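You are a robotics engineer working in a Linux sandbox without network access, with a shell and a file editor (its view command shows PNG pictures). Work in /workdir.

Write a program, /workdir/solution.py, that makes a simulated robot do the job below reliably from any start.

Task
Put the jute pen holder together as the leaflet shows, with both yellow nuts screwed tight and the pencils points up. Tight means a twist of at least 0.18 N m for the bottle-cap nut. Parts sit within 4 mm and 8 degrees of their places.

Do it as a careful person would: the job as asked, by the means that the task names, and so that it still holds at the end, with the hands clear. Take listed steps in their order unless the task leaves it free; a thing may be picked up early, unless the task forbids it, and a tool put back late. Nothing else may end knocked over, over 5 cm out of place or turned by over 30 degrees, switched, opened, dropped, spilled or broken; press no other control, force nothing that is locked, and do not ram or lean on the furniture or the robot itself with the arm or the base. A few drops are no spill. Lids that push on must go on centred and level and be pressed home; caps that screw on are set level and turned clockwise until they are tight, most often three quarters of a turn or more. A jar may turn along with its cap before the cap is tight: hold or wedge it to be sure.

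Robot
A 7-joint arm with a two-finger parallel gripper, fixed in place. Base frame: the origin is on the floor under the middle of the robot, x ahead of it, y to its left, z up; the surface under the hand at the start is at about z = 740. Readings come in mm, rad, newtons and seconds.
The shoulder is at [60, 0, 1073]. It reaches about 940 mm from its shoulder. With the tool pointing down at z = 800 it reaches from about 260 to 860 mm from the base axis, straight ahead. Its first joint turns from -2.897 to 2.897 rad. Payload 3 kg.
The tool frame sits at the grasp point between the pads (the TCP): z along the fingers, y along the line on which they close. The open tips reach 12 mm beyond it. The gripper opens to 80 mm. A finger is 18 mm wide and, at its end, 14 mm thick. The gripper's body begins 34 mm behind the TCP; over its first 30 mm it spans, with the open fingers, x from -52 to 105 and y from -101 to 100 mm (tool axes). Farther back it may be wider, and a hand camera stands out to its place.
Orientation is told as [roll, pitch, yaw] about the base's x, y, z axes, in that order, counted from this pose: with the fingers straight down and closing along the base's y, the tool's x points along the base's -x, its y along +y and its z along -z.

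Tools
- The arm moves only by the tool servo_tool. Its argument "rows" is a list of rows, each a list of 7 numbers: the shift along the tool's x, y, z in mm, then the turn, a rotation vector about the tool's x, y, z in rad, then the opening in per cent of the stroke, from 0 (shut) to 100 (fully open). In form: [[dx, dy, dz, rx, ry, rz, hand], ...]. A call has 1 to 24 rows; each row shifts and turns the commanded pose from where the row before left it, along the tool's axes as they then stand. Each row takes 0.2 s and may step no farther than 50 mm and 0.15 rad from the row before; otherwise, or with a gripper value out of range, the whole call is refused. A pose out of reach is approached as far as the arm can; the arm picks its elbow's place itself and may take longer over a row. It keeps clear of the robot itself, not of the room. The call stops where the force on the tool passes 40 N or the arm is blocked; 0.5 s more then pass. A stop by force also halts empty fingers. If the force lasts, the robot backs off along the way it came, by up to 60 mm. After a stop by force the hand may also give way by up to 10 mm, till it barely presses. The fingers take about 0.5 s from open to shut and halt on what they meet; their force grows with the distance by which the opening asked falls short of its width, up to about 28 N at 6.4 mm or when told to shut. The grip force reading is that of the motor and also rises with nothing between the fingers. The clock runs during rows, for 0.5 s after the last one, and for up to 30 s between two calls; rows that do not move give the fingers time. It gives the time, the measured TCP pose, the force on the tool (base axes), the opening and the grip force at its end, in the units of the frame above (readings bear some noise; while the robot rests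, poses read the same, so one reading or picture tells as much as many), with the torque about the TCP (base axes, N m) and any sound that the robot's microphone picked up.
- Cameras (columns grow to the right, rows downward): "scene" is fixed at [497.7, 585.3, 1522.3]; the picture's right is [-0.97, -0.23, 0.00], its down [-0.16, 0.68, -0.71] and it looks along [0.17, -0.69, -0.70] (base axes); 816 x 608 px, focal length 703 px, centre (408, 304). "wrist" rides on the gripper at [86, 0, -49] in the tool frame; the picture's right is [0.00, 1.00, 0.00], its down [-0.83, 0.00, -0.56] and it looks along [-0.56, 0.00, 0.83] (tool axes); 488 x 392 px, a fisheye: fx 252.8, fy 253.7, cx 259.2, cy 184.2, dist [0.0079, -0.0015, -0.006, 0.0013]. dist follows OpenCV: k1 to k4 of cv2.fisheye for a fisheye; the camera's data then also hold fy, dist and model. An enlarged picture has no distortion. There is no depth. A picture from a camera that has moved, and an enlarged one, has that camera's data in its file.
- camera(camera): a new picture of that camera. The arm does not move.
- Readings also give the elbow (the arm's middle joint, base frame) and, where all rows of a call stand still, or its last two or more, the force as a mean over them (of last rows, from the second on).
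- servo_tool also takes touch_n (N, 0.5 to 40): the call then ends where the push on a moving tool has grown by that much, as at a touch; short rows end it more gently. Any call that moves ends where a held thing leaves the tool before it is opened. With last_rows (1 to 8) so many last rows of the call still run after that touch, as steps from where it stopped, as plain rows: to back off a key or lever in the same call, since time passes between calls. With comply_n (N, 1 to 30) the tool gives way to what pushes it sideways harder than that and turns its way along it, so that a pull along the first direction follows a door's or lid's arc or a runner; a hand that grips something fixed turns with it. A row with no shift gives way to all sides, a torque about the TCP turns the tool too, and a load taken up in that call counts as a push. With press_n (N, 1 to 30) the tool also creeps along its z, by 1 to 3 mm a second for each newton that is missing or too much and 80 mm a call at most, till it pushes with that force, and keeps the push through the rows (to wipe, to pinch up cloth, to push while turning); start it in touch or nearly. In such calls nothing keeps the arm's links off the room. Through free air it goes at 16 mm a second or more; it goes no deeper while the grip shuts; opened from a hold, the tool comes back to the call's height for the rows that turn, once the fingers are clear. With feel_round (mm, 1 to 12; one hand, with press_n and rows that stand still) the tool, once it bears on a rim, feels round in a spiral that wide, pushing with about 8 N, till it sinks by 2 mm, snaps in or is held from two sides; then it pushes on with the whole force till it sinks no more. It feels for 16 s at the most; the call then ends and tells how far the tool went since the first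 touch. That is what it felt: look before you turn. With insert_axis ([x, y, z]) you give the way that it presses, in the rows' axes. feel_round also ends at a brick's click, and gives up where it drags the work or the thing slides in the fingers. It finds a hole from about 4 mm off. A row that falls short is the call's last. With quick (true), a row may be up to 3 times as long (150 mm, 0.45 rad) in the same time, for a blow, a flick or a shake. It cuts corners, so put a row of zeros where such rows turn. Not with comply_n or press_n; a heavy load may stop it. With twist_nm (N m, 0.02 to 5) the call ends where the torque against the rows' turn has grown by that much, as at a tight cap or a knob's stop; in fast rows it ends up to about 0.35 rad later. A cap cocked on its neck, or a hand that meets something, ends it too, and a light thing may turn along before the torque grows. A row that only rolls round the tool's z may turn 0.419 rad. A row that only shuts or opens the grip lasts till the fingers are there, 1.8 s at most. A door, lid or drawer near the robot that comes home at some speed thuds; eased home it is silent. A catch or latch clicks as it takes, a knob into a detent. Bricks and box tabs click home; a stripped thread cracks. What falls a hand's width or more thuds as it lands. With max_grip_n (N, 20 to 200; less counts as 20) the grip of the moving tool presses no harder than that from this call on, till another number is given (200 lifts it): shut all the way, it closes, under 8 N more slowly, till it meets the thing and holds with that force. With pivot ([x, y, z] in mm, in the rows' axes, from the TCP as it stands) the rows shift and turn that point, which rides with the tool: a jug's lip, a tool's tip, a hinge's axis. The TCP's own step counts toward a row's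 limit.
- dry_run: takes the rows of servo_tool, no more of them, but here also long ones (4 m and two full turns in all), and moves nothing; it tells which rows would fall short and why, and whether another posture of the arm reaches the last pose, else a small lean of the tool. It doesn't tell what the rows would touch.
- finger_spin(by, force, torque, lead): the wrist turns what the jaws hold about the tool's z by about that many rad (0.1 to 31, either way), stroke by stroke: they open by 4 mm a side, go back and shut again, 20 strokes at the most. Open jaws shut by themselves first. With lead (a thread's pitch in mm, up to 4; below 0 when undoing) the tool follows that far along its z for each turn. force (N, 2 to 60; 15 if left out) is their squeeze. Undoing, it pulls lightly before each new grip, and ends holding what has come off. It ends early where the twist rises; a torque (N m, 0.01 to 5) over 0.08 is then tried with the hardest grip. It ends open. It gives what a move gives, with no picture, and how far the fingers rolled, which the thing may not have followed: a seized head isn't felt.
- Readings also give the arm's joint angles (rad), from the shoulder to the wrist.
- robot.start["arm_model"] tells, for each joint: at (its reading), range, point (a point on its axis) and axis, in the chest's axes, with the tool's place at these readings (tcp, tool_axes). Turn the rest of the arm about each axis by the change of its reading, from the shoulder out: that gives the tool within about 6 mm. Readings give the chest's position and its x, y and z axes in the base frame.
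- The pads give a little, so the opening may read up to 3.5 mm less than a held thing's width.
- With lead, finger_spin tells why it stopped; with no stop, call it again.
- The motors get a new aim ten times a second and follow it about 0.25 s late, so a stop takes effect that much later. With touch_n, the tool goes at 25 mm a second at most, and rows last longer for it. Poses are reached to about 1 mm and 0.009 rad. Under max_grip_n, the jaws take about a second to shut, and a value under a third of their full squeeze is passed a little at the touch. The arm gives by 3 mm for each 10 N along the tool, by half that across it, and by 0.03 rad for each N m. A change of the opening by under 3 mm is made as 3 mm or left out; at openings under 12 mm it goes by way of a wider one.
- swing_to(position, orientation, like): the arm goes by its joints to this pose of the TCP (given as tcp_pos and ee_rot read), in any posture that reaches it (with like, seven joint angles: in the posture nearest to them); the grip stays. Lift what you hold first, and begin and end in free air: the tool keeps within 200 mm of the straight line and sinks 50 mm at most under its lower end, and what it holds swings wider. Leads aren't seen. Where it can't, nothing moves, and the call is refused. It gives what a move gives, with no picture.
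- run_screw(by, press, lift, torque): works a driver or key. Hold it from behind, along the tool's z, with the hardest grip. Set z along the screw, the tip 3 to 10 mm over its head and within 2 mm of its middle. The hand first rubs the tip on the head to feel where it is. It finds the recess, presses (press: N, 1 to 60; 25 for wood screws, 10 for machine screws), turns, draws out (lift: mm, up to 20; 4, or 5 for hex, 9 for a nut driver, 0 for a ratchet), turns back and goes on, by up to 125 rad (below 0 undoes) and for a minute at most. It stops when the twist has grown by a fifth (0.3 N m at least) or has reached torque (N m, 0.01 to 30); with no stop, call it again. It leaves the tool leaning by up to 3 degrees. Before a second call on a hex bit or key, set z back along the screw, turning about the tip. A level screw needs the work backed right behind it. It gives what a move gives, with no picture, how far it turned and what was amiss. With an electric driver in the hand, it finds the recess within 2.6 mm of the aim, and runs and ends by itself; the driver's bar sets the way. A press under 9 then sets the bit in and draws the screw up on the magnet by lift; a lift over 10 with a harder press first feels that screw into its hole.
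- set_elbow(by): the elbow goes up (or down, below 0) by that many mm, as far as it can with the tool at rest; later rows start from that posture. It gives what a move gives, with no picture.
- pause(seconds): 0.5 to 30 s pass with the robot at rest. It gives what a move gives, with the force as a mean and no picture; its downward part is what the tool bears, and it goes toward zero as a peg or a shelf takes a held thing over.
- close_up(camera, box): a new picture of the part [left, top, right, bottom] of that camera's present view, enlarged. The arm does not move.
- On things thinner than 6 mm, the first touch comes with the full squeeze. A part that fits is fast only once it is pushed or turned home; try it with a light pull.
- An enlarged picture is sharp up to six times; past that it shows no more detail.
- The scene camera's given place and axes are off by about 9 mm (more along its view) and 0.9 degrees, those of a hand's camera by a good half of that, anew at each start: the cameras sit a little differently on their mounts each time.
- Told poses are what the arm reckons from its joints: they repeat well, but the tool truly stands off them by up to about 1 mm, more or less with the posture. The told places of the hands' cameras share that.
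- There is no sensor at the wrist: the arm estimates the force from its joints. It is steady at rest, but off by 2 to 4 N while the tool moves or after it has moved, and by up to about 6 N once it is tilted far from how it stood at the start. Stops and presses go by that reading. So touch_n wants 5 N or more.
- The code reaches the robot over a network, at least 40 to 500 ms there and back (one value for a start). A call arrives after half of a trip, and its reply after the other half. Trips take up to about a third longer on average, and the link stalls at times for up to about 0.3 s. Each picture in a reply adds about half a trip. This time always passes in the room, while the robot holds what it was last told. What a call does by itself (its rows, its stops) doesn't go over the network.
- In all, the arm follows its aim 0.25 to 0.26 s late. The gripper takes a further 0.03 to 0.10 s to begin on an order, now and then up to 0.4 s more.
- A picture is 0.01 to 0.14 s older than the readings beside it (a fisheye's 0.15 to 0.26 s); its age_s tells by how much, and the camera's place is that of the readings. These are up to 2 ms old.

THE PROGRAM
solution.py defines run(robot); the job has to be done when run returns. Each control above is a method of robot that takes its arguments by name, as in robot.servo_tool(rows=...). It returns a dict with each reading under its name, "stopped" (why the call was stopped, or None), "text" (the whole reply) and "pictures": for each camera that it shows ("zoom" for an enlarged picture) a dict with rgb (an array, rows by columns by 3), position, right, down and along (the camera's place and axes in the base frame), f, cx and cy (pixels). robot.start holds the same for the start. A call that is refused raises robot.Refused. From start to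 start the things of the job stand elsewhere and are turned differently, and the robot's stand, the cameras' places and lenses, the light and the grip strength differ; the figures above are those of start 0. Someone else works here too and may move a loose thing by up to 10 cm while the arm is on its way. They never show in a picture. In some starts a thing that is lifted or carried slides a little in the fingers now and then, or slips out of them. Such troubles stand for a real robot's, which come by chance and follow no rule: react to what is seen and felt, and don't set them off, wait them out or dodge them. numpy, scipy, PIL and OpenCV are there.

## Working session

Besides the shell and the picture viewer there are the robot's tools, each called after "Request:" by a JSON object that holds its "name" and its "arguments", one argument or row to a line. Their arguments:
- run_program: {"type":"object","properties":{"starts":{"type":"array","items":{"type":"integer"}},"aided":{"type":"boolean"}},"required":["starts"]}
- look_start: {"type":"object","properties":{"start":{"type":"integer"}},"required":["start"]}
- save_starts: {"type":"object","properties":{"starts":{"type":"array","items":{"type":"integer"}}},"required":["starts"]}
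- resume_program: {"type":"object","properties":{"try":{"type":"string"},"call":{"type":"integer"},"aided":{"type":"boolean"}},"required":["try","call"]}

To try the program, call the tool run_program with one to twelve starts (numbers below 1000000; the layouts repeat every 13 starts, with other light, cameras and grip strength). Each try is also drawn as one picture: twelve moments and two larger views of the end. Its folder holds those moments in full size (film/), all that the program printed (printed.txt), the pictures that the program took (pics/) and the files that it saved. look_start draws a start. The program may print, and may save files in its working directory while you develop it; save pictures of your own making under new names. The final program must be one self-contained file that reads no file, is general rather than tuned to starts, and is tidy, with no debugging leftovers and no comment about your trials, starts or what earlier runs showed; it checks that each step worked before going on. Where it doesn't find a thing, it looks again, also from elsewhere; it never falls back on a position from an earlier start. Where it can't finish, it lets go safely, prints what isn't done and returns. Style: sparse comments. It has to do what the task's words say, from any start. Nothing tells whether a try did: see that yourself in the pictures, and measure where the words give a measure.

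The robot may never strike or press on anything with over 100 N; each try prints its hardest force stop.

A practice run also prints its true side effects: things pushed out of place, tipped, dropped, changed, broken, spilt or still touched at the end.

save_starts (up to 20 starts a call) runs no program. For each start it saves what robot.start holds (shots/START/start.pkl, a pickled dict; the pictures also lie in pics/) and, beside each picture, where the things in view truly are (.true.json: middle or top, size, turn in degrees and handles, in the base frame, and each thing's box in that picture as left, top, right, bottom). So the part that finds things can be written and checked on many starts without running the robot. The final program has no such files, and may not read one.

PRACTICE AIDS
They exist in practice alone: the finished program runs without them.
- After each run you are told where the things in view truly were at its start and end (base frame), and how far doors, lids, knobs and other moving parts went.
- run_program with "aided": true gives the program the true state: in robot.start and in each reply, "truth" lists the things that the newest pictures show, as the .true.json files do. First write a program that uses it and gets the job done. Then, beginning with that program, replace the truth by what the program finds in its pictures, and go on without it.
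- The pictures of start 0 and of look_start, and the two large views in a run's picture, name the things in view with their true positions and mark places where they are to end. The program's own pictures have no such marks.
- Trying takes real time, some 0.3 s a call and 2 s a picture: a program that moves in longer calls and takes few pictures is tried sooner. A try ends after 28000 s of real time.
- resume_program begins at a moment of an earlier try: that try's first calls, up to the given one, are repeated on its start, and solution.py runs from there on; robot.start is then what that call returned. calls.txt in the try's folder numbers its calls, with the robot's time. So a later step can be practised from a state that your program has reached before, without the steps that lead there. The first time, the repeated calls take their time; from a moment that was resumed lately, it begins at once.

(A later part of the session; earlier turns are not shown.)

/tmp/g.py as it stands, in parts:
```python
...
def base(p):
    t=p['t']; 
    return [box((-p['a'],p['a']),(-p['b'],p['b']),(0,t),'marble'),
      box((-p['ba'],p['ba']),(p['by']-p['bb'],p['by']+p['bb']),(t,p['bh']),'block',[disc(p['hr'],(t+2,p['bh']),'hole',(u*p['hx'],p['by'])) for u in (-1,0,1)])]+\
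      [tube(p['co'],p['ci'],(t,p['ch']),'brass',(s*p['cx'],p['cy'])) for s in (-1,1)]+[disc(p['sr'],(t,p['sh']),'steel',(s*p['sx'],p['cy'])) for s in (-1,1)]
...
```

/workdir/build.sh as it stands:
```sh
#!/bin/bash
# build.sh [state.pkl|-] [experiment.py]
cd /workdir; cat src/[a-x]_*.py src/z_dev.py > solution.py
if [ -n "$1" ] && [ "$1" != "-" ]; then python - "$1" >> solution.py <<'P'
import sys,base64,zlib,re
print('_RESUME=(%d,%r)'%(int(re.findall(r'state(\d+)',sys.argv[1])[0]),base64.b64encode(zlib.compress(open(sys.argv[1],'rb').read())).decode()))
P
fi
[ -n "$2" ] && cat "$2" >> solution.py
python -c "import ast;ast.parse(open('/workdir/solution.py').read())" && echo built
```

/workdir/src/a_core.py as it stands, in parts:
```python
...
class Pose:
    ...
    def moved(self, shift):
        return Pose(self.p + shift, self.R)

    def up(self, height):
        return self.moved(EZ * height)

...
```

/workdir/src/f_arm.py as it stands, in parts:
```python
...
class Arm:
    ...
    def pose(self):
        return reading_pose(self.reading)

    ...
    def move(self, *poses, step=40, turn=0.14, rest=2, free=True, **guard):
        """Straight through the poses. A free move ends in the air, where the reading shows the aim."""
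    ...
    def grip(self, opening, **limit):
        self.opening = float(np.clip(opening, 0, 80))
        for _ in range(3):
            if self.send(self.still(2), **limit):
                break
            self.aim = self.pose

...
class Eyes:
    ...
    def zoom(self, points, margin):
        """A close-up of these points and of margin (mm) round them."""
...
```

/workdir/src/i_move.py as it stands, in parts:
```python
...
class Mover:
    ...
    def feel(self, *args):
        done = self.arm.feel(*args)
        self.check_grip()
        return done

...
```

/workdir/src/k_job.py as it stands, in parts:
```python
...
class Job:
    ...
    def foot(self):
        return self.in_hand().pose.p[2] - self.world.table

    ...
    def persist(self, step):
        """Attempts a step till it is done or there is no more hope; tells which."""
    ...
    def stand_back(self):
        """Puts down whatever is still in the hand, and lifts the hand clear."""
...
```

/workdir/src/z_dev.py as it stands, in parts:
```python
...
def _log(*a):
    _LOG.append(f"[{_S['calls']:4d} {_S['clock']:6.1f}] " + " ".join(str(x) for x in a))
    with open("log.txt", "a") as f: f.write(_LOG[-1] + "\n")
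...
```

View /workdir/v/a.png

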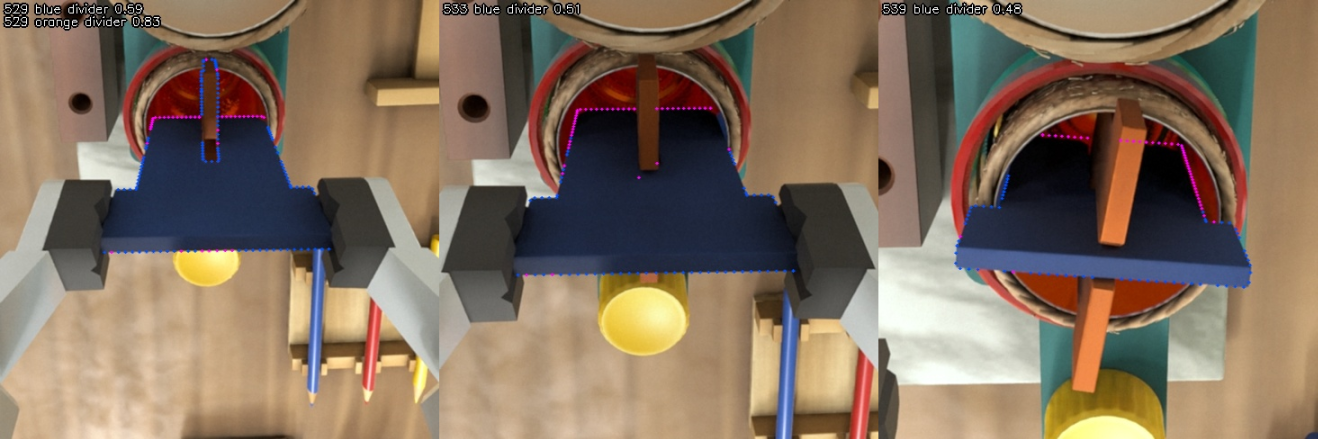

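```bash
cd /workdir && ls runs/034_start222 | grep -v "^f0\|^state" ; cat > t_div.py <<'E'
import sys,re,glob
for d in sorted(sum((glob.glob('runs/'+t+'*') for t in sys.argv[1:]),[])):
    try: L=open(d+'/log.txt').read().split('\n')
    except Exception: continue
    out=d[5:]; kind=None
    for l in L:
        b=l[14:].strip()
        if '=== STEP' in b: kind=b.split(' the ')[1].split(' [')[0]
        if kind and 'divider' in kind:
            if b.startswith('plan '): plan=re.sub(r'.*(w\d+) at (\[.*\]) tilt (\S+).*',r'\1 \2 t\3',b).replace('.','').replace('  ',' ')
            if b.startswith('put'): put=re.sub(r'.* hd (\S+) op (\S+) rm (\S+) lift ',r'hd\1 rm\3 l',b)
            if b.startswith('fit '+kind): last=b.split('deg')[1].split(']')[0]
            if b.startswith('grip'): F=b.split('F')[1].strip()
            if b.startswith('traced True'): out+=f' | {plan} {put} {last.replace("[","").split()[-1]}'
    print(out)
E
python t_div.py 019 023 024 026 034
```

```text
calls.txt
film
film.png
fits.pkl
log.txt
pics
printed.txt
solution.py
019_start39
019_start41 | w4 [-13  0 51] t10 hd180 rm3.2 l0 0.1 | w50 [ 0 0 51] t-30 hd0 rm4.6 l0 0.2
019_start42 | w4 [-13  0 51] t10 hd-180 rm3.1 l0 -0.1 | w50 [ 0 0 51] t-30 hd0 rm5.0 l2 -0.
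019_start43 | w4 [13 0 51] t-0 hd180 rm3.3 l0 -0.2 | w50 [ 0 0 51] t47 hd180 rm4.3 l0 -0.2
019_start44 | w4 [-13  0 51] t10 hd-180 rm3.7 l0 0.1 | w50 [ 0 0 51] t-30 hd0 rm5.1 l2 -0.6
019_start45 | w4 [-13  0 51] t25 hd-180 rm1.8 l0 0.6 | w50 [ 0 0 55] t40 hd-169 rm6.2 l0 0.9
019_start46 | w4 [-13  0 51] t10 hd180 rm3.4 l0 1.3 | w50 [ 0 0 51] t-38 hd0 rm4.3 l0 0.7
019_start47 | w4 [13 0 51] t-0 hd180 rm4.8 l0 -0.3 | w50 [ 0 0 51] t-20 hd0 rm5.5 l0 -0.3
019_start48 | w4 [-13  0 51] t18 hd180 rm3.0 l0 -0. | w50 [ 0 0 51] t-38 hd0 rm4.3 l0 -0.
019_start49 | w4 [-13  0 51] t47 hd-180 rm3.0 l2 -0.3 | w50 [ 0 0 51] t-38 hd0 rm4.3 l0 0.4
019_start50
019_start51
023_start52 | w4 [-13  0 51] t18 hd-180 rm1.6 l0 0. | w50 [ 0 0 51] t-38 hd0 rm4.6 l0 0.2
023_start53 | w4 [-13  0 51] t10 hd-180 rm3.0 l0 0.5 | w50 [ 0 0 51] t-20 hd0 rm5.3 l0 0.1
023_start54
023_start55 | w4 [-13  0 51] t10 hd180 rm3.6 l0 -0.2 | w50 [ 0 0 51] t-30 hd0 rm4.8 l0 -0.4
023_start56 | w4 [13 0 51] t-0 hd-180 rm4.3 l0 0.1 | w50 [ 0 0 51] t-46 hd0 rm4.5 l0 0.1
023_start57 | w4 [-13  0 51] t10 hd-180 rm3.6 l0 -0.4 | w50 [ 0 0 51] t-30 hd0 rm4.5 l0 -0.3
023_start58
023_start59 | w4 [-13  0 51] t10 hd180 rm3.4 l0 -0.3 | w50 [ 0 0 51] t-38 hd0 rm4.3 l0 -1.6
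023_start60
023_start62 | w4 [-13  0 51] t47 hd180 rm2.6 l2 -0.1 | w50 [ 0 0 51] t-38 hd0 rm4.6 l0 -0.2
023_start63 | w4 [-13  0 51] t10 hd180 rm3.2 l0 -0.5 | w50 [ 0 0 51] t-20 hd0 rm5.1 l0 -0.
023_start64 | w4 [-13  0 51] t10 hd-180 rm3.2 l0 0.3 | w50 [ 0 0 51] t-20 hd0 rm4.9 l0 -4.1
024_start65 | w4 [-13  0 51] t18 hd-180 rm2.4 l0 -0. | w50 [ 0 0 51] t-38 hd0 rm4.4 l0 0.1
024_start66 | w4 [-13  0 51] t10 hd-180 rm3.0 l0 -0.2 | w50 [ 0 0 51] t-20 hd0 rm5.2 l0 0.2
024_start67 | w4 [-13  0 51] t10 hd-180 rm2.9 l0 -0.6 | w50 [ 0 0 51] t-30 hd0 rm4.6 l0 0.1
024_start68 | w4 [13 0 51] t-0 hd-180 rm5.0 l0 -0.1 | w50 [ 0 -9 48] t56 hd-180 rm5.1 l0 0.3
024_start69 | w4 [13 0 51] t-0 hd-180 rm4.5 l0 -0.2 | w50 [ 0 0 51] t-46 hd0 rm4.9 l2 0.1
024_start70 | w4 [-13  0 51] t10 hd-180 rm3.3 l0 -0.1 | w50 [ 0 0 51] t-30 hd0 rm4.5 l0 0.3
024_start71
024_start72 | w4 [-13  0 51] t10 hd-180 rm2.5 l0 -1.6 | w50 [ 0 0 51] t-30 hd0 rm4.7 l0 0.4
024_start73
024_start74 | w4 [-13  0 51] t18 hd-180 rm1.9 l0 -0.3 | w50 [ 0 0 51] t-38 hd0 rm4.4 l0 -0.1
024_start75
024_start76 | w4 [13 0 51] t-0 hd180 rm4.4 l0 -0.1 | w50 [ 0 0 55] t10 hd180 rm9.2 l0 0.4
026_start77 | w4 [-13  0 51] t10 hd180 rm3.2 l0 0.2 | w50 [ 0 0 51] t-20 hd0 rm5.2 l0 -0.1
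026_start78 | w4 [-13  0 51] t18 hd-180 rm2.6 l0 -0.2 | w50 [ 0 0 51] t-38 hd0 rm4.3 l0 0.2
026_start79 | w4 [-13  0 51] t10 hd180 rm3.8 l0 0.2 | w50 [ 0 0 51] t-20 hd0 rm5.0 l0 -0.1
026_start80 | w4 [-13  0 51] t10 hd-180 rm3.8 l0 -0. | w50 [ 0 0 51] t-30 hd0 rm5.3 l2 0.
026_start81 | w4 [-13  0 51] t10 hd180 rm3.2 l0 0.1 | w50 [ 0 0 51] t-20 hd0 rm5.4 l0 -0.1
026_start82 | w4 [13 0 51] t-0 hd180 rm5.2 l0 -0.2 | w50 [ 0 0 51] t-46 hd0 rm5.0 l2 0.4
026_start83 | w4 [-13  0 51] t10 hd180 rm2.9 l0 0.2 | w50 [ 0 0 51] t-30 hd0 rm4.3 l0 -1.1
026_start84 | w4 [-13  0 51] t25 hd-180 rm1.4 l0 0.5 | w50 [ 0 0 51] t-54 hd0 rm4.8 l2 0.3
026_start85
026_start86 | w4 [13 0 51] t-0 hd-180 rm4.0 l0 0.3 | w50 [ 0 0 51] t-20 hd0 rm5.1 l0 0.4
026_start87 | w4 [-13  0 51] t18 hd180 rm2.7 l0 0. | w50 [ 0 0 51] t-38 hd0 rm4.4 l0 -0.2
026_start88 | w4 [-13  0 55] t32 hd-180 rm5.5 l0 -0. | w50 [ 0 0 51] t-38 hd0 rm4.6 l0 0.7
034_start210 | w4 [-13  0 51] t10 hd-180 rm2.9 l0 0.1 | w50 [ 0 0 51] t-30 hd0 rm5.2 l0 0.
034_start222 | w4 [-13  0 51] t10 hd180 rm3.3 l0 0.1 | w50 [ 0 0 51] t-20 hd0 rm5.5 l0 -4.7
034_start254 | w4 [-13  0 51] t10 hd-180 rm3.9 l0 0.5 | w50 [ 0 0 51] t-30 hd0 rm5.3 l2 -0.2
034_start256 | w4 [-13  0 51] t18 hd-180 rm2.4 l0 0. | w50 [ 0 0 51] t-38 hd0 rm4.3 l0 -0.
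034_start257 | w4 [-13  0 55] t32 hd-180 rm4.9 l0 0.3 | w50 [ 0 0 51] t-38 hd0 rm4.9 l2 0.2
034_start263 | w4 [-13  0 51] t10 hd-180 rm3.3 l0 -0. | w50 [ 0 0 51] t-20 hd0 rm5.1 l0 0.2
034_start268 | w4 [13 0 51] t-0 hd180 rm4.7 l0 0.1 | w50 [ 0 0 51] t-20 hd0 rm4.9 l0 0.1
034_start292 | w4 [-13  0 51] t25 hd-180 rm2.5 l0 1. | w50 [ 0 0 51] t-54 hd0 rm4.4 l0 0.3
034_start303 | w4 [13 0 51] t-0 hd-180 rm4.8 l0 0.2 | w50 [ 0 0 51] t-30 hd0 rm4.9 l2 0.5
034_start309 | w4 [-13  0 55] t32 hd-180 rm6.0 l0 0.5 | w50 [ 0 0 51] t-38 hd0 rm4.7 l2 -0.
034_start318 | w4 [-13  0 51] t25 hd-180 rm1.5 l0 -0.5 | w50 [ 0 0 51] t-54 hd0 rm4.3 l0 0.4
034_start85 | w4 [-13  0 51] t10 hd-180 rm3.4 l0 -0.3 | w50 [ 0 0 55] t25 hd-180 rm7.5 l0 -0.2
```

```bash
cd /workdir && cat src/h_plan.py src/d_parts.py
```

```text
# ---------------------------------------------------------------- choosing grasps

PAD = 3.0
EYE = np.array([86.0, 0.0, -49.0])
ROUND = np.arange(0, 360, 10) * DEG
TWOFOLD = np.array([0, np.pi])
TILTS = (0, 10, 18, 25, 32, 40, 47, 54, -10, -20, -30, -38, -46, -54)
HAND_POINTS = np.vstack([solid.edges(EZ, 25)[0] for solid in HAND])


class Grasp:
    """The tool's pose in a part's frame, with the pads' middle at a point of it."""

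    def __init__(self, point, width, tilt, yaw=0, roll=0, cost=0.0):
        axes = tool_axes(yaw * DEG, tilt * DEG, roll * DEG)
        self.pose = Pose(np.array(point, float) - axes[:, 2] * PAD, axes)
        self.width, self.cost = width, cost + 0.4 * (tilt / 20) ** 2 + 0.1 * abs(roll)


def over(floor, tilt):
    """The lowest height of the pads' middle that keeps the tips off a floor."""
    return floor + 10.6 * np.cos(tilt * DEG) + 8.5 * abs(np.sin(tilt * DEG))


def off_table(height, tilt):
    """The pads' offset from a thin part that lies on its side, with the tips just bearing on the table."""
    return np.sign(tilt) * (height - over(-3, 90 - abs(tilt)))


def round_grasps(width, heights):
    """Across a round part: by its middle, or a little short of it where the hand leans far."""
    return [Grasp((-np.sign(t) * short, 0, max(h, over(0, t))), width, t, cost=c + 0.6 * short)
            for t in TILTS for h, c in heights for short in ((0, 5) if abs(t) > 28 else (0,))]


def grasps(kind):
    """The ways to hold a part, the turns about its axis that leave it the same, and how it may be rocked."""
    if kind.endswith("can"):
        top = TALL if kind == "tall can" else SHORT
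        return round_grasps(50, [(top - 17, 0), (top - 8, 2), (top / 2, 2)]), ROUND, (0, 6, -6)
    if kind == "reel":
        return round_grasps(26, [(20, 0), (26, 2), (32, 5)]), ROUND, (0, 8, -8, 16, -16)
    if kind == "nut":
        from_below = [Grasp((0, 0, NUT - h), 30, t, cost=-12) for t, h in ((130, 13.5), (126, 17), (-144, 15))]
        return round_grasps(30, [(0, 0), (17, 4)]) + from_below, ROUND, (0, 7, -7, 14, -14)
    if kind.endswith("bangle"):
        return round_grasps(60, [(0, 0)]), ROUND, (0,)
    if kind == "yoke":
        return [Grasp((x, 0, max(z, over(floor, t))), width, t, yaw=180, roll=r, cost=x / 30 + c)
                for x, width in ((44, 68), (52, 68), (79, 32)) for z, floor, c in ((4, -8, 0), (8, -2, 1.5))
                for t in (0, 8, 16, 25, 34) for r in (0, -5, 5, -10, 10) if width * np.tan(abs(r) * DEG) < 7
                ], TWOFOLD, (0,)
    if kind.endswith("divider"):
        holds = [(t, DIVIDER - depth, c) for t in TILTS for depth, c in ((5, 0), (1, 1.5))]
        faces = [Grasp((x, 0, h), 4, t, cost=c + 0.5 + abs(x - 13 * np.sign(-t or 1)) / 13)
                 for x in (0, 13, -13) for t, h, c in holds]
        edges = [Grasp((0, 0, h), 50, t, yaw=90 + skew, cost=c + abs(skew) / 5)
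                 for skew in (0, 11, -11) for t, h, c in holds]
        lying = [Grasp((0, off_table(2, t), DIVIDER - 8), 50, t, yaw=90, cost=3) for t in (56, 66, -44, -54, -66)]
        return faces + edges + lying, TWOFOLD, (0,)
    return [Grasp((x, 0, z), 7, t, cost=c + abs(z - 72) / 10 + abs(t - 54) / 40 - 0.4 * (t / 20) ** 2)
            for z in (62, 72, 82) for t in (46, 54, 62, 70, -68, -78)
            for x, c in ((0, 0), (-3 * np.sign(t), 1), (off_table(3.5, t), 6))], np.arange(0, 360, 6) * DEG, (0,)


def pinches(kind):
    """Where a part can be taken at all: a point, the axis that the pads close on, and the width there."""
    if kind.endswith("can"):
        top = TALL if kind == "tall can" else SHORT
        return [((0, 0, z), "y", 50) for z in (top - 15, top - 5, top / 2, 10)] + [((0, 23, top - 6), "y", 4)]
    if kind == "reel":
        return [((0, 0, z), "y", 26) for z in (17, 30, 5)] + [((0, 0, REEL / 2), "z", REEL)]
    if kind == "nut":
        return [((0, 0, z), "y", 30) for z in (11, 4)] + [((0, 0, NUT / 2), "z", NUT)]
    if kind.endswith("bangle"):
        return [((0, 0, 8), "y", 60), ((0, 28, 7), "y", 4), ((0, 28, BANGLE / 2), "z", BANGLE)]
    if kind == "yoke":
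        return [*(((x, 0, 3), "y", 68 if x < 66 else 32) for x in (0, 25, 55, 79, 112)),
                *(((x, y, YOKE / 2), "z", YOKE) for x, y in ((0, 24), (58, 26), (58, -26), (85, 0), (112, 0)))]
    if kind.endswith("divider"):
        return [((0, 0, 48), "x", 50), ((0, 0, 20), "x", 40), ((0, 0, 28), "z", DIVIDER),
                *(((x, 0, z), "y", 4) for x, z in ((0, 50), (18, 50), (13, 28), (13, 7)))]
    return [((0, 0, z), "y", 7) for z in (65, 85, 45, 105, 20)]


def rough_grasps(kind):
    """Ways to get hold of an awkwardly placed part, down to the very corners of the pads."""
    found = []
    for rank, (point, line, width) in enumerate(pinches(kind)):
        corner = 8 + (width / 12 if kind.endswith(("can", "bangle")) else 0)
        shifts = (0, 0), (0, 6), (7, 6), (-7, 6), (corner, corner), (-corner, corner)
        for side, angle, (x, back) in itertools.product((0, 180), range(-170, 170, 17), shifts):
            turns = {"x": (angle, 90 + side, 0), "y": (angle, side, 0), "z": (0, angle, 90 - side)}[line]
            grasp = Grasp(point, width, *turns)
            grasp.pose = grasp.pose * Pose((x, 0, -back))
            grasp.cost = rank + min(grasp.cost, 4) + 0.03 * (x * x + back * back)
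            found += [grasp] * (side == 0 or line == "z" or any(point[:2]))
    return found


def clearance(solids, tool, points):
    x, y, z = tool.coordinates(points)
    close = (np.abs(x - 25) < 95) & (np.abs(y) < 120) & (np.abs(z + 80) < 105)
    near = np.column_stack([x[close], y[close], z[close]])
    return min([12.0] + [solid.distance(near).min() for solid in solids if len(near)])


def way_out(tool):
    """Upwards, in the plane between the pads."""
    return unit(EZ - tool.R[:, 1] * tool.R[2, 1])


def exits(thing, points):
    """The shifts that bring a flat part out from under whatever overhangs it, the shortest first."""
    own = thing.points()
    top = own[:, 2].max()
    points = points[np.linalg.norm(points - thing.pose.p, axis=1) < 200]
    above, beside = cKDTree(points[points[:, 2] > top + 1, :2]), points[points[:, 2] < top + 1]
    if np.ptp(own[:, 2]) > 16 or thing.kind == "yoke" or above.query(own[:, :2])[0].min() > 3:
        return [np.zeros(3)]
    found = []
    for angle in ROUND:
        for shift in np.outer(range(3, 100, 3), rot(EZ * angle) @ EX):
            if len(beside) and thing.distance(beside - shift).min() < 1.5:
                break
            if above.query((own + shift)[:, :2])[0].min() > 4:
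                found.append(shift)
                break
    return sorted(found, key=np.linalg.norm) or [np.zeros(3)]


class Stance:
    """A pose of the tool on a part, how wide the fingers may open there, and what speaks against it."""

    def __init__(self, pose, spin, cost):
        self.pose, self.spin, self.cost = pose, spin, cost
        self.opening = self.room = self.joints = self.step = self.exit = None
        self.lift = self.stroke = 0


class Site:
    """Where a part is to be taken or left."""

    def __init__(self, kin, world, thing, pose, gaps, hover):
        self.kin, self.world, self.thing, self.pose = kin, world, thing, pose
        self.gaps, self.hover = gaps, hover
        self.hard, self.low, self.tall = world.obstacles(pose.p, thing)
        self.exits = [np.zeros(3)]

    def stances(self, grasp, spins, rocks=(0,), lift=0):
        """Stances within reach, the handiest first."""
        found = []
        rises = self.pose.R[2] @ Rotation.from_rotvec(np.outer(spins, EZ)).as_matrix() @ grasp.pose.R
        downward = (rises[:, 2] < -0.15) & (np.abs(rises[:, 1]) < 0.45 + 0.01 * max(rocks))
        for spin, rock in itertools.product(spins[downward], rocks):
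            tool = self.pose.up(lift) * Pose(R=rot(EZ * spin)) * grasp.pose
            middle, axes = tool(EZ * PAD), rot(np.cross(tool.R[:, 1], EZ) * rock * DEG) @ tool.R
            tool = Pose(middle - axes[:, 2] * PAD, axes)
            slack = self.kin.slack(tool)
            if slack > 0:
                heading = np.arctan2(-tool.R[0, 1], tool.R[1, 1])
                cost = 0.25 * abs(wrap(heading - self.kin.azimuth(tool.p))) + 0.25 * abs(rock)
                found.append(Stance(tool, spin, cost + 4 * np.exp(-slack / 15) + 4 * np.exp(-slack / 3)))
        return sorted(found, key=lambda stance: stance.cost)

    def slides(self, tool, width, shift):
        shares = np.linspace(1, 0, int(np.ceil(np.linalg.norm(shift) / 5)), endpoint=False)
        return all(clearance(HAND + fingers(width), tool.moved(shift * share), self.hard) > 1.5 for share in shares)

    def admits(self, stance, width):
        """Checks a stance against the surroundings and the arm, and adds to its cost."""
        pose, table = stance.pose, self.world.table
        body = pose(HAND_POINTS)[:, 2].min() - table
        tips = pose([(x, y * (width / 2 + 19), 12) for x in (-7, 7) for y in SIDES])
        if body < 2 or tips[:, 2].min() < table - 1.5:
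            return False
        body = min(body, clearance(HAND, pose, self.hard))
        if body < 0.5:
            return False
        options = []
        for gap in self.gaps:
            opening = min(width + 2 * gap, 80)
            room = min(clearance(fingers(opening), pose.moved(way_out(pose) * h), self.hard) for h in (0, 9))
            options.append((0.3 * max(0, 3.5 - room) ** 2 + 0.3 * (self.gaps[0] - gap), opening, room))
            if room > 3.5:
                break
        cost, stance.opening, room = min(options)
        stance.room = min(room, body)
        q = stance.joints = self.kin.posture(pose) if room > 0 and self.kin.slack(pose.up(self.hover)) > 0 else None
        high = None if q is None else self.kin.solve(pose.up(self.hover), q)
        elbow_room = -1 if high is None else min(self.world.arm_room(self.kin.limbs(joints)) for joints in (q, high))
        if elbow_room < 0:
            return False
        cost += 0.1 * max(0, 30 - elbow_room)
        cost += 0.06 * max(0, 9 - body) ** 2 + 3 * (clearance(HAND, pose, self.tall) < 3)
        cost += 6 * (clearance(HAND + fingers(stance.opening), pose, self.low) < 3)
        cost += 2 * self.world.hidden(pose.up(self.hover)(EYE), pose(EZ * PAD), self.thing)
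        stance.exit = next((shift for shift in self.exits if self.slides(pose, width, shift)), None)
        cost += 7 * self.world.ill_luck(pose) + 8 * (stance.exit is None)
        stance.cost += cost + max(self.kin.strain(q), self.kin.strain(high))
        return True

    def best(self, stances, width, limit):
        best = None
        for stance in stances:
            if stance.cost >= limit:
                break
            if self.admits(stance, width) and stance.cost < limit:
                best, limit = stance, stance.cost
        return best

    def stroke(self, stances, width):
        """The best clockwise run of stances, told by its first one."""
        usable = {round(s.spin / DEG / 10) % 36: s for s in stances
                  if self.admits(s, width) and s.room > 2.5 and s.cost < 6}
        best = None
        for first, stance in usable.items():
            run = [stance]
            while len(run) < 15 and (first - len(run)) % 36 in usable:
                run.append(usable[(first - len(run)) % 36])
                if np.abs(run[-1].joints - run[-2].joints).max() > 0.6:
                    break
                cost = np.mean([s.cost for s in run]) + 25 / (len(run) - 1)
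                if len(run) > 4 and (not best or cost < best[0]):
                    best = cost, stance, (len(run) - 1) * 10 * DEG
        if best:
            cost, stance, stance.stroke = best
            stance.cost = cost
            return stance


class Target(Site):
    """Where a part is to be left. Where the hand cannot follow it down, it may drop by so much."""

    def __init__(self, kin, world, thing, step):
        super().__init__(kin, world, thing, world.base.pose * step.seat, (4, 3), 60)
        self.step, self.host, self.drop = step, world.mounted(step.host), step.drop
        self.spins = grasps(thing.kind)[1]

    def lifts(self, grasp):
        if not self.host:
            return range(0, self.drop + 1, 4)
        points = self.host.points()
        for lift in range(0, self.drop + 1, 2):
            tool = self.pose.up(lift) * grasp.pose
            if clearance(HAND, tool, points) > 2.5 and clearance(fingers(grasp.width), tool, points) > 1:
                return [lift]
        return []

    def stance(self, grasp, limit):
        for lift in self.lifts(grasp):
            extra = self.step.cost + lift * (0.12 if self.host else 0.5)
            put = extra < limit and self.best(self.stances(grasp, self.spins, lift=lift), grasp.width, limit - extra)
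            if put:
                put.step, put.lift, put.cost = self.step, lift, put.cost + extra
                return put
        return None


def plan_put(targets, grasp, limit=90):
    """The best stance for leaving a part at one of these targets, or None."""
    best = None
    for target in targets:
        best = target.stance(grasp, best.cost - 0.3 if best else limit) or best
    return best


def plan_move(kin, world, thing, targets=(), rough=False):
    """The best grasp for taking a part, to one of the targets if any are given, with its stance, or None."""
    family, spins, rocks = grasps(thing.kind)
    if rough:
        family, spins, rocks = rough_grasps(thing.kind), spins[::1 + len(spins) // 30], (0, 15, -15, 30, -30)
    here = Site(kin, world, thing, thing.pose, (7, 5, 3), 50)
    here.exits = exits(thing, here.hard)
    own = part(thing.kind, Pose()).points()
    best, limit = None, 40
    for grasp in sorted(family, key=lambda g: g.cost):
        stances = grasp.cost < limit and here.stances(grasp, spins, rocks)
        if stances and clearance(HAND + fingers(grasp.width + 10), grasp.pose, own) >= 2:
            pick = here.best(stances, grasp.width, limit - grasp.cost)
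            put = pick and (plan_put(targets, grasp, limit - grasp.cost - pick.cost) if targets else Stance(None, 0, 0))
            if put:
                best, limit = (grasp, pick), grasp.cost + pick.cost + put.cost
    return best


def plan_strokes(kin, world, nut, seat):
    """The stance that allows the longest turns of a nut in its seat, or None."""
    site = Site(kin, world, nut, seat, (4, 3), 60)
    best, limit = None, 14
    for grasp in sorted(grasps("nut")[0], key=lambda g: g.cost):
        stance = grasp.cost + 2 < limit and site.stroke(site.stances(grasp, ROUND), grasp.width)
        if stance and grasp.cost + stance.cost < limit:
            best, limit = stance, grasp.cost + stance.cost
    return best


# ---------------------------------------------------------------- the kit and the hand (mm)

SIDES = (-1, 1)
SLAB, BLOCK_TOP, COLLAR_TOP, STUD_TOP = 18, 46, 30, 66
ROW, CAN_X, STUD_X, HOLE_Y, HOLE_X = 16, 33, 105, -41, 42
TALL, SHORT, REEL, YOKE, NUT, BANGLE, DIVIDER, EARS, PENCIL = 117, 70, 34, 5, 15, 12, 56, 16, 135


def countersunk(at):
    return disc(5.5, (BLOCK_TOP - 1.25, BLOCK_TOP), "block", at), disc(4.35, (SLAB + 2, BLOCK_TOP - 1.25), "hole", at)


def can(height):
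    return [disc(24.9, (1.5, height - 0.8), "twine", holes=[disc(21.1, (2, height - 0.8), "copper")])]


def divider(paint, slot_up):
    thick, middle, top = (-1.9, 1.9), DIVIDER / 2, DIVIDER
    solids = [box((s * 2.5, s * 19.7), thick, (0, top - EARS), paint) for s in SIDES]
    solids += [box((s * 2.5, s * 25), thick, (top - EARS, top), paint) for s in SIDES]
    return solids + [box((-2.6, 2.6), thick, (0, middle) if slot_up else (middle, top), paint)]


def pencil(paint):
    """Its z runs from the butt to the point."""
    cone = [disc(3.2 - 0.56 * i, (116.5 + 3 * i, 119.5 + 3 * i), "cedar") for i in range(4)]
    return [disc(3.5, (0, 116.5), paint), *cone, disc(0.7, (128.5, PENCIL))]


SHAPES = {
    "base": [
        box((-124.7, 124.7), (-54.8, 54.8), (2.6, SLAB), "marble"),
        box((-61.9, 61.9), (HOLE_Y - 10.8, HOLE_Y + 10.8), (SLAB, BLOCK_TOP), "block",
            [hole for i in (-1, 0, 1) for hole in countersunk((i * HOLE_X, HOLE_Y))]),
        *(tube(29.25, 26.4, (SLAB, COLLAR_TOP - 1.3), "brass", (s * CAN_X, ROW)) for s in SIDES),
        *(disc(2.95, (SLAB, STUD_TOP - 0.8), "steel", (s * STUD_X, ROW)) for s in SIDES)],
    "tall can": can(TALL),
    "short can": can(SHORT),
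    "reel": [disc(13.4, (0.2, 3.6), "beech"),
             disc(12.7, (3.6, REEL - 3.8), "thread", holes=[disc(3.6, (5, REEL - 3.8), "hole")]),
             disc(13.4, (REEL - 3.8, REEL - 0.3), "beech", holes=[disc(3.6, (0, REEL - 0.3), "hole")])],
    "yoke": [box((-66, 66), (-34.1, 34.1), (0.8, 4.2), "teal",
                 [disc(26.35, (0.8, 4.2), "teal", (s * CAN_X, 0)) for s in SIDES]),
             *(box((s * 66, s * 121), (-16.1, 16.1), (0.8, 4.2), "teal",
                   [disc(4.1, (0.8, 4.2), "teal", (s * STUD_X, 0))]) for s in SIDES)],
    "nut": [disc(14.95, (0.3, NUT - 0.8), "yellow"), disc(14.7, (0.29, 0.3), "rim"),
            disc(13.1, (0.28, 0.29), "insert"), disc(3.2, (0.27, 0.28), "hole")],
    "red bangle": [tube(29.85, 26.3, (0.9, BANGLE - 1.1), "red")],
    "green bangle": [tube(29.85, 26.3, (0.9, BANGLE - 1.1), "green")],
    "orange divider": divider("orange", True),
    "blue divider": divider("blue", False),
    "leaflet": [Solid(False, Pose(R=rot(EX * -28.5 * DEG)) * Pose((0, 1, 150)), (211, 1, 150), "paper"),
                box((-211, 211), (150, 230), (0, 120))],
    "cradle": [*(box((s * 55, s * 65), (-34, 34), (0, 16)) for s in SIDES), box((-55, 55), (-7, 7), (0, 6))],
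    "divider rack": [box((-30, 30), (-41, 41), (0, 17))],
    "pencil rack": [box((-43, 43), (-51, 51), (0, 4)),
                    *(box((s * 33, s * 43), (-51, 51), (4, 14.5)) for s in SIDES)],
    **{paint + " pencil": pencil(paint) for paint in ("red", "yellow", "blue")},
}


def part(kind, pose):
    return Thing(kind, SHAPES[kind], pose)


def fingers(opening, painted=False):
    pad, side = ("pad", "finger") if painted else ("", "")
    solids = []
    for s in SIDES:
        y = opening / 2
        solids += [box((-8.5, 8.5), (s * y, s * (y + 9.8)), (-5.5, 10.2), pad),
                   box((-8.5, 8.5), (s * (y + 9.8), s * (y + 14.8)), (-5.5, 10.2), side),
                   box((-10.5, 10.5), (s * (y + 8), s * (y + 20)), (-16, -4.5)),
                   box((-11, 11), (s * (y + 10), s * (y + 26)), (-36, -16))]
    return solids


PALM = [box((-20, 20), (-101, 101), (-50, -34)), box((-25, 25), (-103, 101), (-80, -50)),
        box((-31, 31), (-104, 101), (-112, -80)), box((-52, -28), (-17, 17), (-85, -44))]
CAMERA = [Solid(False, Pose((87, 0, -64), rot(EY * -34 * DEG)), (13, 13, 13), ""),
          Solid(False, Pose((54, 0, -82), rot(EY * -24 * DEG)), (28, 6, 6), "")]
HAND = [*PALM, *CAMERA, disc(45, (-175, -108)), box((-22, 22), (-100, 96), (-152, -112))]
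```

```bash
cd /workdir && cat > x_div.py <<'E'
_LIM=[6,2600]
def _yaws(job,tag):
    job.eyes.zoom(job.world.base.pose((33,16,95)),45)
    T={t['name']:t for t in _S['last'].get('truth') or []}
    _log('YAW',tag,[(k.split()[0],T[k]['yaw']) for k in T if 'divider' in k or 'short' in k],'F',job.arm.reading['force'])
_low=Job.lower
def _l(self,step,stance):
    _low(self,step,stance); arm=self.arm; home=arm.pose.up(48-self.foot()); _yaws(self,'lowered')
    y=home.R[:,1]
    for h,off in [(h,o) for h in (-1,2) for o in (0,1,-1,0.5,-0.5,1.5,-1.5)]:
        arm.move(home.up(8),step=5); arm.move(home.up(5).moved(y*off),step=5); arm.feel(home.up(h).moved(y*off),1.5,6); _yaws(self,f'h{h} off{off} down z{arm.pose.p[2]-home.p[2]:.1f}')
        arm.grip(58); _yaws(self,'   open')
        arm.move(home.up(20),step=7); _yaws(self,'   up')
        arm.move(home,step=5); arm.grip(36)
Job.lower=_l
def _experiment(job):
    print(job.persist(job.left[0])); job.stand_back()
E
./build.sh runs/034_start222/state0506.pkl x_div.py
```

```text
built
```

Request:
{"name": "resume_program", "arguments": {
  "try": "034_start222",
  "call": 506,
  "aided": true
}}

```text
start 222: the program ran to its end; ended at 1002 s after 175 calls; force stops 0; side effects: none; picture: runs/035_start222/film.png
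truly, at the start (base frame, mm): marble pen holder base middle [281.0, -543.0, 773.0], turned 176.0 degrees; tall twine-wound can middle [551.0, -402.0, 798.0], turned 43.0 degrees; short twine-wound can middle [478.0, -555.0, 775.0], turned -91.0 degrees; white cotton reel middle [353.0, -367.0, 757.0], turned 56.0 degrees; white cotton reel middle [553.0, -591.0, 757.0], turned 168.0 degrees; plywood yoke middle [278.0, -686.0, 758.0], turned 178.0 degrees; red bangle middle [113.0, -444.0, 746.0], turned -2.0 degrees; green bangle middle [68.0, -548.0, 746.0], turned 11.0 degrees; green bangle middle [-15.0, -701.0, 746.0], turned -96.0 degrees; red bangle middle [129.0, -315.0, 746.0], turned 60.0 degrees; orange divider middle [485.0, -658.0, 772.0], turned 178.0 degrees; blue divider middle [483.0, -702.0, 772.0], turned 178.0 degrees; red colouring pencil middle [60.0, -653.0, 758.0], turned 88.0 degrees; yellow colouring pencil middle [59.0, -688.0, 758.0], turned -92.0 degrees; blue colouring pencil middle [62.0, -616.0, 758.0], turned -92.0 degrees; bottle-cap nut middle [264.0, -408.0, 747.0], turned 65.0 degrees
truly, at the end (base frame, mm): marble pen holder base middle [282.0, -543.0, 773.0], turned 176.0 degrees; tall twine-wound can middle [314.0, -560.0, 816.0], turned 19.0 degrees; short twine-wound can middle [247.0, -557.0, 793.0], turned -114.0 degrees; white cotton reel middle [385.0, -565.0, 775.0], turned 61.0 degrees; white cotton reel middle [176.0, -552.0, 775.0], turned -135.0 degrees; plywood yoke middle [280.0, -559.0, 794.0], turned 176.0 degrees; red bangle middle [247.0, -556.0, 815.0], turned -66.0 degrees; green bangle middle [247.0, -557.0, 803.0], turned -13.0 degrees; green bangle middle [314.0, -560.0, 815.0], turned 0.0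 degrees; red bangle middle [314.0, -559.0, 803.0], turned 76.0 degrees; orange divider middle [247.0, -556.0, 816.0], turned 175.0 degrees; blue divider middle [247.0, -557.0, 816.0], turned -95.0 degrees; red colouring pencil middle [60.0, -653.0, 758.0], turned 88.0 degrees; yellow colouring pencil middle [59.0, -688.0, 758.0], turned -92.0 degrees; blue colouring pencil middle [62.0, -616.0, 758.0], turned -92.0 degrees; bottle-cap nut middle [176.0, -552.0, 804.0], turned 44.0 degrees
True
calls 681 clock 1002.2 left 4 setbacks 0
```

```bash
cd /workdir && grep "YAW\|SETBACK\|plan " $(ls -d runs/*start222 | tail -1)/log.txt | cut -c1-150
```

```text
[ 506    0.0]   plan c0.4+1.0 w50 at [ 0.  0. 51.] tilt -20 pick hd -89 roll -0 op 64 rm 12.0 slack 35
[ 536  849.6] YAW lowered [('short', -113.0), ('orange', 176.0), ('blue', -93.0)] F [0.4, -1.2, 1.3]
[ 540  853.9] YAW h-1 off0 down z-0.7 [('short', -113.0), ('orange', 176.0), ('blue', -93.0)] F [-0.2, -2.0, 1.8]
[ 542  855.0] YAW    open [('short', -113.0), ('orange', 176.0), ('blue', -93.0)] F [-0.2, -1.1, 1.6]
[ 544  856.7] YAW    up [('short', -113.0), ('orange', 176.0), ('blue', -93.0)] F [-0.6, -0.9, 0.0]
[ 550  864.2] YAW h-1 off1 down z-0.2 [('short', -113.0), ('orange', 176.0), ('blue', -93.0)] F [-0.6, -1.7, 3.4]
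[ 552  865.3] YAW    open [('short', -113.0), ('orange', 176.0), ('blue', -93.0)] F [0.5, -1.8, 0.8]
[ 554  867.2] YAW    up [('short', -113.0), ('orange', 176.0), ('blue', -93.0)] F [-0.1, -1.4, -0.1]
[ 560  874.6] YAW h-1 off-1 down z-0.1 [('short', -113.0), ('orange', 177.0), ('blue', -94.0)] F [-2.2, 1.1, 10.2]
[ 562  876.2] YAW    open [('short', -113.0), ('orange', 177.0), ('blue', -94.0)] F [-0.9, -1.8, 2.2]
[ 564  878.1] YAW    up [('short', -113.0), ('orange', 177.0), ('blue', -94.0)] F [-0.5, -2.0, -1.1]
[ 570  885.3] YAW h-1 off0.5 down z0.2 [('short', -113.0), ('orange', 177.0), ('blue', -93.0)] F [-0.4, -0.2, 0.7]
[ 572  886.6] YAW    open [('short', -113.0), ('orange', 177.0), ('blue', -93.0)] F [-0.4, -0.3, 0.5]
[ 574  888.5] YAW    up [('short', -113.0), ('orange', 177.0), ('blue', -93.0)] F [-0.1, -1.4, 0.7]
[ 580  896.0] YAW h-1 off-0.5 down z-0.4 [('short', -113.0), ('orange', 177.0), ('blue', -93.0)] F [-0.2, -0.5, 4.1]
[ 582  897.4] YAW    open [('short', -113.0), ('orange', 177.0), ('blue', -93.0)] F [0.5, -2.0, 1.8]
[ 584  899.3] YAW    up [('short', -113.0), ('orange', 177.0), ('blue', -93.0)] F [-0.7, -2.2, -0.6]
[ 590  907.4] YAW h-1 off1.5 down z-0.7 [('short', -113.0), ('orange', 177.0), ('blue', -93.0)] F [-1.5, -1.8, 6.7]
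[ 592  909.2] YAW    open [('short', -113.0), ('orange', 177.0), ('blue', -93.0)] F [-0.4, -2.1, 1.2]
[ 594  911.1] YAW    up [('short', -113.0), ('orange', 177.0), ('blue', -93.0)] F [-1.0, -1.0, -1.4]
[ 600  918.5] YAW h-1 off-1.5 down z-0.9 [('short', -113.0), ('orange', 177.0), ('blue', -93.0)] F [-0.6, -0.5, 4.8]
[ 602  919.8] YAW    open [('short', -113.0), ('orange', 177.0), ('blue', -93.0)] F [-0.1, -1.1, 1.7]
[ 604  921.7] YAW    up [('short', -113.0), ('orange', 177.0), ('blue', -93.0)] F [-1.6, -1.6, -0.6]
[ 610  928.7] YAW h2 off0 down z1.5 [('short', -113.0), ('orange', 177.0), ('blue', -93.0)] F [-0.5, -1.0, 1.1]
[ 612  930.0] YAW    open [('short', -113.0), ('orange', 177.0), ('blue', -93.0)] F [-0.4, -0.8, 1.2]
[ 614  931.7] YAW    up [('short', -113.0), ('orange', 177.0), ('blue', -93.0)] F [-1.2, -1.4, 0.2]
[ 620  938.5] YAW h2 off1 down z2.2 [('short', -113.0), ('orange', 177.0), ('blue', -93.0)] F [0.0, -1.5, 1.1]
[ 622  939.8] YAW    open [('short', -113.0), ('orange', 177.0), ('blue', -93.0)] F [-0.4, -1.1, 1.7]
[ 624  941.5] YAW    up [('short', -113.0), ('orange', 177.0), ('blue', -93.0)] F [-1.1, -2.5, 0.0]
[ 630  948.7] YAW h2 off-1 down z1.7 [('short', -113.0), ('orange', 177.0), ('blue', -93.0)] F [-0.5, -2.1, 1.8]
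[ 632  950.0] YAW    open [('short', -113.0), ('orange', 177.0), ('blue', -93.0)] F [-0.8, -1.7, 1.3]
[ 634  951.7] YAW    up [('short', -113.0), ('orange', 177.0), ('blue', -93.0)] F [0.6, -1.5, -0.8]
[ 640  958.5] YAW h2 off0.5 down z2.4 [('short', -113.0), ('orange', 176.0), ('blue', -93.0)] F [0.2, -2.5, 0.7]
[ 642  959.8] YAW    open [('short', -113.0), ('orange', 176.0), ('blue', -93.0)] F [0.3, -2.5, 0.8]
[ 644  961.5] YAW    up [('short', -113.0), ('orange', 176.0), ('blue', -93.0)] F [-0.4, -1.9, 0.1]
[ 650  968.3] YAW h2 off-0.5 down z2.2 [('short', -114.0), ('orange', 176.0), ('blue', -94.0)] F [-0.3, -0.3, 1.7]
[ 652  969.6] YAW    open [('short', -114.0), ('orange', 176.0), ('blue', -94.0)] F [-0.1, -0.3, 1.7]
[ 654  971.3] YAW    up [('short', -114.0), ('orange', 176.0), ('blue', -94.0)] F [-0.8, -1.7, -0.1]
[ 660  978.3] YAW h2 off1.5 down z2.0 [('short', -114.0), ('orange', 176.0), ('blue', -94.0)] F [0.2, -1.7, 0.6]
[ 662  979.6] YAW    open [('short', -114.0), ('orange', 176.0), ('blue', -94.0)] F [0.0, -1.5, 0.9]
[ 664  981.3] YAW    up [('short', -114.0), ('orange', 176.0), ('blue', -94.0)] F [-1.1, 0.1, -0.8]
[ 670  988.5] YAW h2 off-1.5 down z1.7 [('short', -114.0), ('orange', 175.0), ('blue', -95.0)] F [-0.4, -1.1, 1.0]
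[ 672  989.8] YAW    open [('short', -114.0), ('orange', 175.0), ('blue', -95.0)] F [-0.1, -1.0, 1.0]
[ 674  991.5] YAW    up [('short', -114.0), ('orange', 175.0), ('blue', -95.0)] F [-0.2, -0.5, 0.1]
```

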